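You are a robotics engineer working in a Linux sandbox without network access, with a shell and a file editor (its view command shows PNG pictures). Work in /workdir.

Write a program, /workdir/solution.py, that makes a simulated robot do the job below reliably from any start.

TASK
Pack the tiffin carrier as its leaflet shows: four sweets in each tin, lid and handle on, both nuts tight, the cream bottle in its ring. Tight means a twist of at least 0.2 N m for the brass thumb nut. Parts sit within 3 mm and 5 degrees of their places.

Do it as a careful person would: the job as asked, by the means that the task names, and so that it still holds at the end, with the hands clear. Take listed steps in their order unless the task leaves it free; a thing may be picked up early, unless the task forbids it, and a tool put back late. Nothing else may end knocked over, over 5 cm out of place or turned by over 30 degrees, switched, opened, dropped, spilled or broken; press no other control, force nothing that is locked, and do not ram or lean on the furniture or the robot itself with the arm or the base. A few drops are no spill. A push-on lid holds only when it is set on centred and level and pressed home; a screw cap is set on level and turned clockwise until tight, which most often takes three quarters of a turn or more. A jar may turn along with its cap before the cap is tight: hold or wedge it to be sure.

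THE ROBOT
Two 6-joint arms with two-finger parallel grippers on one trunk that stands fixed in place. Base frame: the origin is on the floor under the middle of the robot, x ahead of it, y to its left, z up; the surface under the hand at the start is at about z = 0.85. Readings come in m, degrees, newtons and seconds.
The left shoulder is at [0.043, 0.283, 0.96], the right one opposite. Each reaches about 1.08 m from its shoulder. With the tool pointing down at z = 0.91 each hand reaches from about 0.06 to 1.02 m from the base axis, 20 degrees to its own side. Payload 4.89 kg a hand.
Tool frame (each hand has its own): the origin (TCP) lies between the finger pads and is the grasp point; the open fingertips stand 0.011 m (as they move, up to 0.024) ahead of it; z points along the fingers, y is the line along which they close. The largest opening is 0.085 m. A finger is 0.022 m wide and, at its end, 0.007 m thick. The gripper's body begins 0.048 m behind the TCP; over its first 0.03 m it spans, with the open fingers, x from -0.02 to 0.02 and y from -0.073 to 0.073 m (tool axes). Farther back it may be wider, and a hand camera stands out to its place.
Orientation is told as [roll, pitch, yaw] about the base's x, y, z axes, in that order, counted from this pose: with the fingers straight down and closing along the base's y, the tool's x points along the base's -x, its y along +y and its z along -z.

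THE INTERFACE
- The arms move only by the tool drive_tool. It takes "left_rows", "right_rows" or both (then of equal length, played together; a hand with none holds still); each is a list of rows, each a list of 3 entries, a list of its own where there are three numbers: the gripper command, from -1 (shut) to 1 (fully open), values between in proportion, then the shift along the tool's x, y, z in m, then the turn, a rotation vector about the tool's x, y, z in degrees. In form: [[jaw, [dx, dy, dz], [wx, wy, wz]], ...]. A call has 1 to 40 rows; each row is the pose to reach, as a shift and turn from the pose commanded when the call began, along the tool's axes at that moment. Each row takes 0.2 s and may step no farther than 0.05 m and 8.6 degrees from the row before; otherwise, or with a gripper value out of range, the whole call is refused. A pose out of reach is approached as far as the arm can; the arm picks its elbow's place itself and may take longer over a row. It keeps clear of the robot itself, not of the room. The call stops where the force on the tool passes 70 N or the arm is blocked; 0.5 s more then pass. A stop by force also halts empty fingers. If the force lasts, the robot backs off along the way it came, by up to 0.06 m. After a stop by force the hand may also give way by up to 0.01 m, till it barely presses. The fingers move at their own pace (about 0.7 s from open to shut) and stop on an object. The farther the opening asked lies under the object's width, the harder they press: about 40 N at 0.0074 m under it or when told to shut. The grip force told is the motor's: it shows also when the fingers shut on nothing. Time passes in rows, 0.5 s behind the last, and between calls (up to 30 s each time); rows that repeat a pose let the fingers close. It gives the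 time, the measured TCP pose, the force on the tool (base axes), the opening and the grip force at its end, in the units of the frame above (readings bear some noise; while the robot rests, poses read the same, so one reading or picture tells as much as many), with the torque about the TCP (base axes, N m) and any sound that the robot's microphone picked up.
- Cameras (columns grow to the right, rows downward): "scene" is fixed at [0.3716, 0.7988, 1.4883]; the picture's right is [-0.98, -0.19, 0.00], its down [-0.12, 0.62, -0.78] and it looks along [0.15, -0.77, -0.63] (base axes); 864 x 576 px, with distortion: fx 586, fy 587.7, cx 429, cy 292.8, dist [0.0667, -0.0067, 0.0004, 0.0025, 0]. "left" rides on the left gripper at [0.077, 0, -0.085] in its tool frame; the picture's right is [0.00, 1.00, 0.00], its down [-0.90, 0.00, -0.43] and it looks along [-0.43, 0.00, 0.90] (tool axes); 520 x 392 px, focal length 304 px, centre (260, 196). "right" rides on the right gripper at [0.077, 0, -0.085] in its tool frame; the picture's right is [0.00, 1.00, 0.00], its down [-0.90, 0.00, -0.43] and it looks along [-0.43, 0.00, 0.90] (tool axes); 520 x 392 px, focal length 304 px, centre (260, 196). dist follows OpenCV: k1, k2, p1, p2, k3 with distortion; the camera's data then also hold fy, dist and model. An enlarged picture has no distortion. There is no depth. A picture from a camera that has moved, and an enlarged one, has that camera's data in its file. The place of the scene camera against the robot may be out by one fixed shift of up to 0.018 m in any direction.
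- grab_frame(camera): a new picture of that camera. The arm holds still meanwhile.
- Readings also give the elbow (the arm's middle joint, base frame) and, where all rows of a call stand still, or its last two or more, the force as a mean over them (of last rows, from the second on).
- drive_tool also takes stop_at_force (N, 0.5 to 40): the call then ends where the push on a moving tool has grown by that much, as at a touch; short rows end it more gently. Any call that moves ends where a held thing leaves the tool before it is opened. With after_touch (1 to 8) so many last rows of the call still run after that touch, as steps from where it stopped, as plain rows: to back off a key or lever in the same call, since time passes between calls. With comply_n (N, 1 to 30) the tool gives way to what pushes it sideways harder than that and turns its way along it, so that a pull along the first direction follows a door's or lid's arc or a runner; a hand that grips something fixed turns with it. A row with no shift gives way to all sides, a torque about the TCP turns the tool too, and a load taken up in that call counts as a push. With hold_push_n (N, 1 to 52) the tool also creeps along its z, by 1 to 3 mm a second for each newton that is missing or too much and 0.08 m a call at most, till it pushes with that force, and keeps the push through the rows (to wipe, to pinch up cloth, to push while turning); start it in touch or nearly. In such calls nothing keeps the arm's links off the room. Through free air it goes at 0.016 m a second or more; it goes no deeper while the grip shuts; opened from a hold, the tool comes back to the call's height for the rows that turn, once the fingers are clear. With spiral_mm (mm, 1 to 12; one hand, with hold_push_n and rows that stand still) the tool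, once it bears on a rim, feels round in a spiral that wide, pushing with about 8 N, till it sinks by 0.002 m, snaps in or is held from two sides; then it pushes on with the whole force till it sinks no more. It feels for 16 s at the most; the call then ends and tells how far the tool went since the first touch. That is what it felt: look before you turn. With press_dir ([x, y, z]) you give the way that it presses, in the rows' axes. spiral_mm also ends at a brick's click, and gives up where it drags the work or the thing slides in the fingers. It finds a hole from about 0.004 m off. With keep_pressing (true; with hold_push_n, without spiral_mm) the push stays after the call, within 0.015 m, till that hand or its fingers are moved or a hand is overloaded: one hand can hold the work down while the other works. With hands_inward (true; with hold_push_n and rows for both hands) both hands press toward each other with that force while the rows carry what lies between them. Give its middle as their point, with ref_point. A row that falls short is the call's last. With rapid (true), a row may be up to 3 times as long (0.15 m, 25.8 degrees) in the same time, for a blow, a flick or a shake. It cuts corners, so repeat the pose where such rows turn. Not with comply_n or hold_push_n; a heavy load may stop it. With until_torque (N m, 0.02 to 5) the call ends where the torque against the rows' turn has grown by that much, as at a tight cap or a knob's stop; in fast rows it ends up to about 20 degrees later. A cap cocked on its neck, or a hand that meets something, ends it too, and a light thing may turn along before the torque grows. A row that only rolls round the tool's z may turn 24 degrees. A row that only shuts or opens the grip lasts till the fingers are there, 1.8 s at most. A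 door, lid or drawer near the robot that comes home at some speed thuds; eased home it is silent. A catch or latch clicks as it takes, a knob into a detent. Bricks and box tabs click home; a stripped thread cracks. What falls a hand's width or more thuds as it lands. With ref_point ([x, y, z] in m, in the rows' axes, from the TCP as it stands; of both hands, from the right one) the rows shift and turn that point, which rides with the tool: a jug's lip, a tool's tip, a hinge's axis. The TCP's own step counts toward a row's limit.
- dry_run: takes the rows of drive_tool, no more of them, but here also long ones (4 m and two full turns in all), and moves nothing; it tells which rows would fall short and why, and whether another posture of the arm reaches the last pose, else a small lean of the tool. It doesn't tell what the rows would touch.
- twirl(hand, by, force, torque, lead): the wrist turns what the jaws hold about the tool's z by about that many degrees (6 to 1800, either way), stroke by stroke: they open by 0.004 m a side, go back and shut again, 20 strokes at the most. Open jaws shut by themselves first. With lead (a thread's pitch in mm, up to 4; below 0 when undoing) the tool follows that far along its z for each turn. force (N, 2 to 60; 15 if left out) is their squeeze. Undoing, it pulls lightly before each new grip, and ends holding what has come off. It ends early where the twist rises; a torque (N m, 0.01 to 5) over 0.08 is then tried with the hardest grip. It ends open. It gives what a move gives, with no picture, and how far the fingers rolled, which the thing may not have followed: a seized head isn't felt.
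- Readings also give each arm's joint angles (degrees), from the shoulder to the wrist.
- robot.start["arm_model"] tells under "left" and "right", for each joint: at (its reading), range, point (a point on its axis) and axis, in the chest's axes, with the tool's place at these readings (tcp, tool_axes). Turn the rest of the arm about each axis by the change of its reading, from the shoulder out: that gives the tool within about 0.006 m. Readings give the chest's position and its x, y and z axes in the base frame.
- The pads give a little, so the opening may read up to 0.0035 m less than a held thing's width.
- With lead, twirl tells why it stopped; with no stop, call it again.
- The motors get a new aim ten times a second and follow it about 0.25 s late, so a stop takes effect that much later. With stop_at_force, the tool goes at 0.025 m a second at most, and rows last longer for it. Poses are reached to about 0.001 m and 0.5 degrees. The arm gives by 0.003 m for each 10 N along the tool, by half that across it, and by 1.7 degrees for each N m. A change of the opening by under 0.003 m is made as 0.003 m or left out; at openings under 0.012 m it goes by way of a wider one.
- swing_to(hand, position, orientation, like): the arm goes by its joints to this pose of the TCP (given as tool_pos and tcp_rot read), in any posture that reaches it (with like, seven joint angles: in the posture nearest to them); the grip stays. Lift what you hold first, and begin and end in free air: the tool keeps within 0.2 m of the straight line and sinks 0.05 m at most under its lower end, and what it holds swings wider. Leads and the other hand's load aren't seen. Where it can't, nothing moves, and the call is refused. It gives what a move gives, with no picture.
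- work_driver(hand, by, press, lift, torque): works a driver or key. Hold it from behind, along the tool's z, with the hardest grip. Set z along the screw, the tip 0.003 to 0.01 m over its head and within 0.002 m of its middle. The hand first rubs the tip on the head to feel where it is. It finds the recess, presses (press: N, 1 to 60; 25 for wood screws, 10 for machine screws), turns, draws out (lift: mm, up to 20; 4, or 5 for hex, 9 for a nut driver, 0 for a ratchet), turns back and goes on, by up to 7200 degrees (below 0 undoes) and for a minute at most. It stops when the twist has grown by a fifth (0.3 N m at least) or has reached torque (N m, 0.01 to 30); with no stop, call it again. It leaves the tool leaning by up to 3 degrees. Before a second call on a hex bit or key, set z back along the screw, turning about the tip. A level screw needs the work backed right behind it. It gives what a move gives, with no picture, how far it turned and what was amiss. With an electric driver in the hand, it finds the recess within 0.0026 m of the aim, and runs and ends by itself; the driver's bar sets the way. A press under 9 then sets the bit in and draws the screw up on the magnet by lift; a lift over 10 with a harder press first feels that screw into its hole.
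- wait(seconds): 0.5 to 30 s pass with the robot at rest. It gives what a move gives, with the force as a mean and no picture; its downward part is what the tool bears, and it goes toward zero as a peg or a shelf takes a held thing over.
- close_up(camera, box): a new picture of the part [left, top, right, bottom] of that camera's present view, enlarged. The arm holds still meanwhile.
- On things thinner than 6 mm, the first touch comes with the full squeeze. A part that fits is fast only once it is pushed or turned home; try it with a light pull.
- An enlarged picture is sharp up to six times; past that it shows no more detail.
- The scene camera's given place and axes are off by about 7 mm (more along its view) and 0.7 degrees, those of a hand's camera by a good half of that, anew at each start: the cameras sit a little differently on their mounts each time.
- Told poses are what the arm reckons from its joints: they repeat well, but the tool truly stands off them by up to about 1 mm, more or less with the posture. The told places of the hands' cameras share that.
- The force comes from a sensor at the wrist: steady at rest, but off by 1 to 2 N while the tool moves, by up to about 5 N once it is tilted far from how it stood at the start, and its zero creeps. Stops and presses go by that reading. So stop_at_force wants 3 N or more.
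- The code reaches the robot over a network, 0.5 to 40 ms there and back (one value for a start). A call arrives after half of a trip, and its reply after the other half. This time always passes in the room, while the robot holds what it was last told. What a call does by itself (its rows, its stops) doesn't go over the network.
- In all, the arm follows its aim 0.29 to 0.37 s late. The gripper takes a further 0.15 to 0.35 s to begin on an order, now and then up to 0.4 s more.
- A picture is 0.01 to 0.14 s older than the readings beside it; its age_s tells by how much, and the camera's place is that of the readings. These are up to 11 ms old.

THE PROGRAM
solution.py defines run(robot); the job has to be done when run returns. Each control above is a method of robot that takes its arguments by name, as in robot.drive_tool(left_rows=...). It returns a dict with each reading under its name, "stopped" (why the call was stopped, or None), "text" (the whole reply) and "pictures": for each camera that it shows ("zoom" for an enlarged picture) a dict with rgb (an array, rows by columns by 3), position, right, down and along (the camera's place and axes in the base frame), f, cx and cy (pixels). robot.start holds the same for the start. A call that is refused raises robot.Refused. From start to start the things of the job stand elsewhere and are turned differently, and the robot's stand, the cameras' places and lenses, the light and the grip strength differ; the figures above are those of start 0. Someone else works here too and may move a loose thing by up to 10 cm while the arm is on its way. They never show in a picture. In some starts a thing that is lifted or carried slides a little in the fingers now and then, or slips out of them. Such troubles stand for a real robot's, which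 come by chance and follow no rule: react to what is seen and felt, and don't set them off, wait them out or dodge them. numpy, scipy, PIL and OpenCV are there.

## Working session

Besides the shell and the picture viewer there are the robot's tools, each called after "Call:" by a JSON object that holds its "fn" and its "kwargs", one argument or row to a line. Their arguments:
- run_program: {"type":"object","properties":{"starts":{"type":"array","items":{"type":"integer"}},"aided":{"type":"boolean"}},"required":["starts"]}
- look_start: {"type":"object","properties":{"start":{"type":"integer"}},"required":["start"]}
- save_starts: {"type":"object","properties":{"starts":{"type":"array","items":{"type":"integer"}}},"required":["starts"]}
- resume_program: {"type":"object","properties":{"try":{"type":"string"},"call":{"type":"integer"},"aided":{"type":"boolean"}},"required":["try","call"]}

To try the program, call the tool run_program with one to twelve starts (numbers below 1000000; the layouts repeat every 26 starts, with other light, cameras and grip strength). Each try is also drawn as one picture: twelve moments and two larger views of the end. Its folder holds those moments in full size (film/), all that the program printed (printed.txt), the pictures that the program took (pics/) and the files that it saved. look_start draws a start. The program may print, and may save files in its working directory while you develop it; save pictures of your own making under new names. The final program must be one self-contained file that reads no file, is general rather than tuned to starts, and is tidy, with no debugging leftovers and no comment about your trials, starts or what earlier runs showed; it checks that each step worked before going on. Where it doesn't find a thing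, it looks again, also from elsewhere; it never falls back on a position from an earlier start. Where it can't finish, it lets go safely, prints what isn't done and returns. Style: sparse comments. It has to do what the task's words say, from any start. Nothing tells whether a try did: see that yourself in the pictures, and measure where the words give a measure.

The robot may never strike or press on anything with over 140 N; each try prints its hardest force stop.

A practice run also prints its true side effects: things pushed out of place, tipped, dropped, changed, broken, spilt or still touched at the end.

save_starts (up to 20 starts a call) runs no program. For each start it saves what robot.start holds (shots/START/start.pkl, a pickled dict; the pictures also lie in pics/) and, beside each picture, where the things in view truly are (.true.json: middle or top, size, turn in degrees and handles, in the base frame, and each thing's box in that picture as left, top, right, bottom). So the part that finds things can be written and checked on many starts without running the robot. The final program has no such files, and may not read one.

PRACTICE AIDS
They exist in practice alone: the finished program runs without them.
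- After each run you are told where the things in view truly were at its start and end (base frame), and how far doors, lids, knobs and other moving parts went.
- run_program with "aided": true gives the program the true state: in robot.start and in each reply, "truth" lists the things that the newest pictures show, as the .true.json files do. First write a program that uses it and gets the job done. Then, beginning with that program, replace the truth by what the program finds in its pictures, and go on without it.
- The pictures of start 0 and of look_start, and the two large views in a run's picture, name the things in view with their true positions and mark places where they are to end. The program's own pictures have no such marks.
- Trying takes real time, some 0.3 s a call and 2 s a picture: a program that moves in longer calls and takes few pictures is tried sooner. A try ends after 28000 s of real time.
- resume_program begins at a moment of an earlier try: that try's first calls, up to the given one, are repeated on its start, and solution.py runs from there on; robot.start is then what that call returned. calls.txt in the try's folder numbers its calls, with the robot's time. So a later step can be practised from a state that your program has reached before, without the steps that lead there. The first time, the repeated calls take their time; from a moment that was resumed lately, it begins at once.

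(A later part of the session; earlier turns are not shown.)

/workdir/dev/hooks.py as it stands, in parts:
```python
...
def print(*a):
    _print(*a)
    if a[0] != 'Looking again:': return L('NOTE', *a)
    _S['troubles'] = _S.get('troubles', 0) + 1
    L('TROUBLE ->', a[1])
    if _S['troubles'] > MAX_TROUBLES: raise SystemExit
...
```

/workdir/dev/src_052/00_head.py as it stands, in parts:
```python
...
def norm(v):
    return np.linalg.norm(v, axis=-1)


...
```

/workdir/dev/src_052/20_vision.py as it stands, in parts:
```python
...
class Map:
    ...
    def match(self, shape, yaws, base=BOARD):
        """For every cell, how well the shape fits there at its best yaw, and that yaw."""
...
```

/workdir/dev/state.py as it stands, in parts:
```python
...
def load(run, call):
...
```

```bash
cd /workdir; cat > /tmp/tins.py <<'E'
import os,re,json,numpy as np
from PIL import Image, ImageDraw
tries={'052_start299':None,'052_start301':None,'052_start303':None,'052_start305':None,'053_start306':(0.664,-0.07),'053_start307':(0.617,-0.017),'053_start308':(0.614,0.03),'053_start309':(0.715,-0.02),'053_start310':(0.615,-0.07),'053_start311':(0.667,0.025)}
W,H=250,188
sheet=Image.new('RGB',(W*6,H*5))
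for r,(t,c) in enumerate(tries.items()):
    d=f'runs/{t}/pics'
    fs=sorted([f for f in os.listdir(d) if f.endswith('zoom.json')],key=lambda f:int(re.match(r'\d+',f).group()))
    cams=[(f,json.load(open(f'{d}/{f}'))) for f in fs]
    if c is None:
        j=cams[-1][1]; p=np.array(j['position']); a=np.array(j['along']); q=p+a*(0.9-p[2])/a[2]; c=(q[0]+0.092,q[1])
    runs=[]
    for f,j in cams:
        p=np.array(j['position']); a=np.array(j['along'])
        if a[2]>-0.3: continue
        q=p+a*(0.93-p[2])/a[2]
        if np.hypot(q[0]-c[0],q[1]-c[1])<0.035:
            runs.append((f,p[2],j['f'],np.hypot(p[0]-c[0],p[1]-c[1])))
    # the views of check_sweets: eye 0.12 over the carrier, about 0.045 or 0.09 off its axis, tin fills the view
    k=0
    for z in (0.888,0.932,0.976):
        sel=[]
        for f,j in cams:
            p=np.array(j['position']); a=np.array(j['along'])
            if a[2]>-0.3: continue
            q=p+a*(z+0.005-p[2])/a[2]
            dist=np.linalg.norm(q-p); half=196/j['f']*dist
            if np.hypot(q[0]-c[0],q[1]-c[1])<0.012 and 0.062<half<0.078 and 0.075<np.hypot(p[0]-c[0],p[1]-c[1])<0.105: sel.append(f)
        print(t,z,[s.split('_')[0] for s in sel])
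E
python3 /tmp/tins.py
```

```text
052_start299 0.888 ['232', '289', '364', '451']
052_start299 0.932 ['522', '660', '694', '728']
052_start299 0.976 ['801', '839', '885', '952']
052_start301 0.888 ['255', '292', '328', '441']
052_start301 0.932 ['520', '553', '625', '694']
052_start301 0.976 ['768', '805', '838', '923']
052_start303 0.888 ['223', '265', '303', '338']
052_start303 0.932 ['522', '555', '589', '622']
052_start303 0.976 ['699', '749', '787', '828']
052_start305 0.888 ['224', '281', '333', '413']
052_start305 0.932 ['493', '526', '560', '593']
052_start305 0.976 ['669', '705', '741', '775']
053_start306 0.888 ['222', '288', '329', '403']
053_start306 0.932 ['479', '513', '546', '680']
053_start306 0.976 ['758', '794', '834', '893']
053_start307 0.888 ['247', '287', '342', '376']
053_start307 0.932 ['447', '482', '516', '549']
053_start307 0.976 ['635', '692', '736', '770']
053_start308 0.888 ['217', '270', '329', '369']
053_start308 0.932 ['441', '476', '511', '544']
053_start308 0.976 ['620', '654', '703', '741']
053_start309 0.888 ['242', '283', '325', '370']
053_start309 0.932 ['445', '478', '514', '548']
053_start309 0.976 ['622', '669', '704', '781']
053_start310 0.888 ['223', '268', '320', '373']
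053_start310 0.932 ['448', '489', '523', '556']
053_start310 0.976 ['635', '680', '718', '769']
053_start311 0.888 ['216', '267', '316', '359']
053_start311 0.932 ['442', '487', '524', '560']
053_start311 0.976 ['654', '692', '727', '768']
```

```bash
cd /workdir; python3 /tmp/tins.py > /tmp/tins.txt; cat > /tmp/tins2.py <<'E'
import ast
from PIL import Image, ImageDraw
W,H=250,188
sheet=Image.new('RGB',(W*6,H*5))
for i,l in enumerate(open('/tmp/tins.txt')):
    t,z,rest=l.split(' ',2); n=ast.literal_eval(rest)[-1]
    im=Image.open(f'runs/{t}/pics/{n}_zoom.png').convert('RGB'); im.thumbnail((W,H))
    x,y=(i%6)*W,(i//6)*H
    sheet.paste(im,(x,y)); ImageDraw.Draw(sheet).text((x+3,y+3),t[-3:],fill=(255,0,255))
sheet.save('/tmp/tins_last10.png')
E
python3 /tmp/tins2.py; python3 -m py_compile solution.py && echo ok; grep -n "open(\|import \|truth\|savez\|imwrite" solution.py | head -20; grep -c "#" solution.py; grep -n "#" solution.py | cut -c1-170 | head -30; md5sum solution.py runs/053_start311/solution.py runs/052_start299/solution.py
```

```text
ok
2:import collections
3:import contextlib
4:import copy
5:import itertools
6:import re
8:import cv2
9:import numpy as np
10:from scipy.linalg import block_diag
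11:from scipy.ndimage import gaussian_filter1d, maximum_filter
12:from scipy.spatial import cKDTree
13:from scipy.spatial.transform import Rotation
11
30:# ---------------------------------------------------------------- geometry
151:# ---------------------------------------------------------------- shapes (millimetres, from each thing's own base)
350:# ---------------------------------------------------------------- pictures
544:# ---------------------------------------------------------------- the table from above
654:# ---------------------------------------------------------------- parts
917:# ---------------------------------------------------------------- arms
1165:# ---------------------------------------------------------------- the work place
1454:# ---------------------------------------------------------------- handling
1622:        if arm.load.kind is TOPPLED:  # grip away from the carrier, so that a leaning hand has room
1650:# ---------------------------------------------------------------- the job
1759:            arm.load = None  # it has slipped, and may have run down the rods by itself
5e9681cdb5c8944172c51709f53a0366  solution.py
5e9681cdb5c8944172c51709f53a0366  runs/053_start311/solution.py
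5e9681cdb5c8944172c51709f53a0366  runs/052_start299/solution.py
```

View /tmp/tins_last10.png

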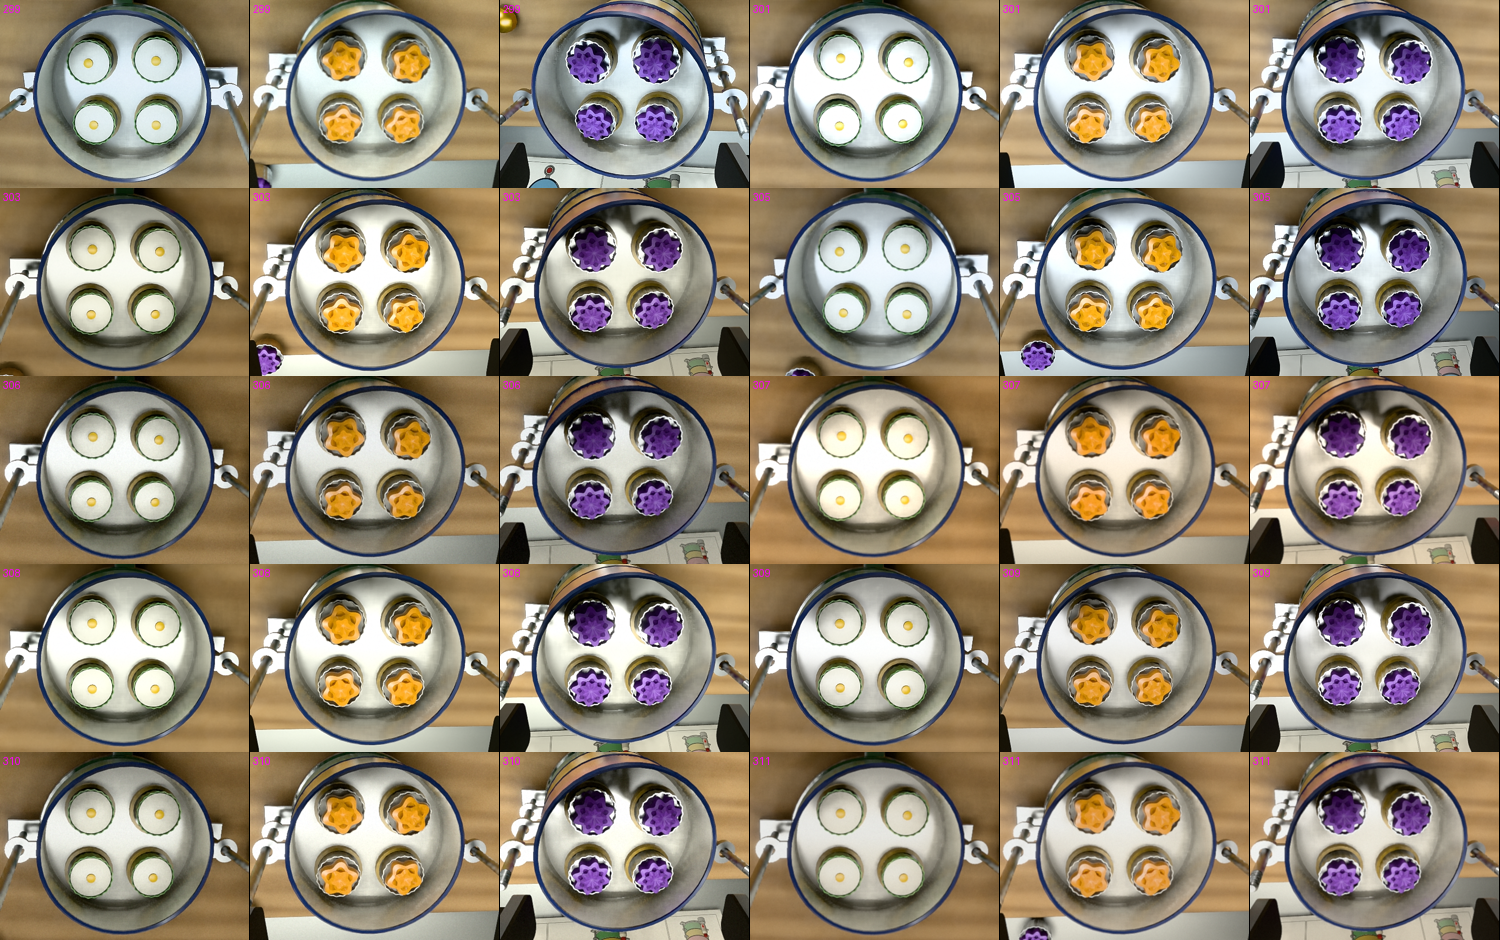

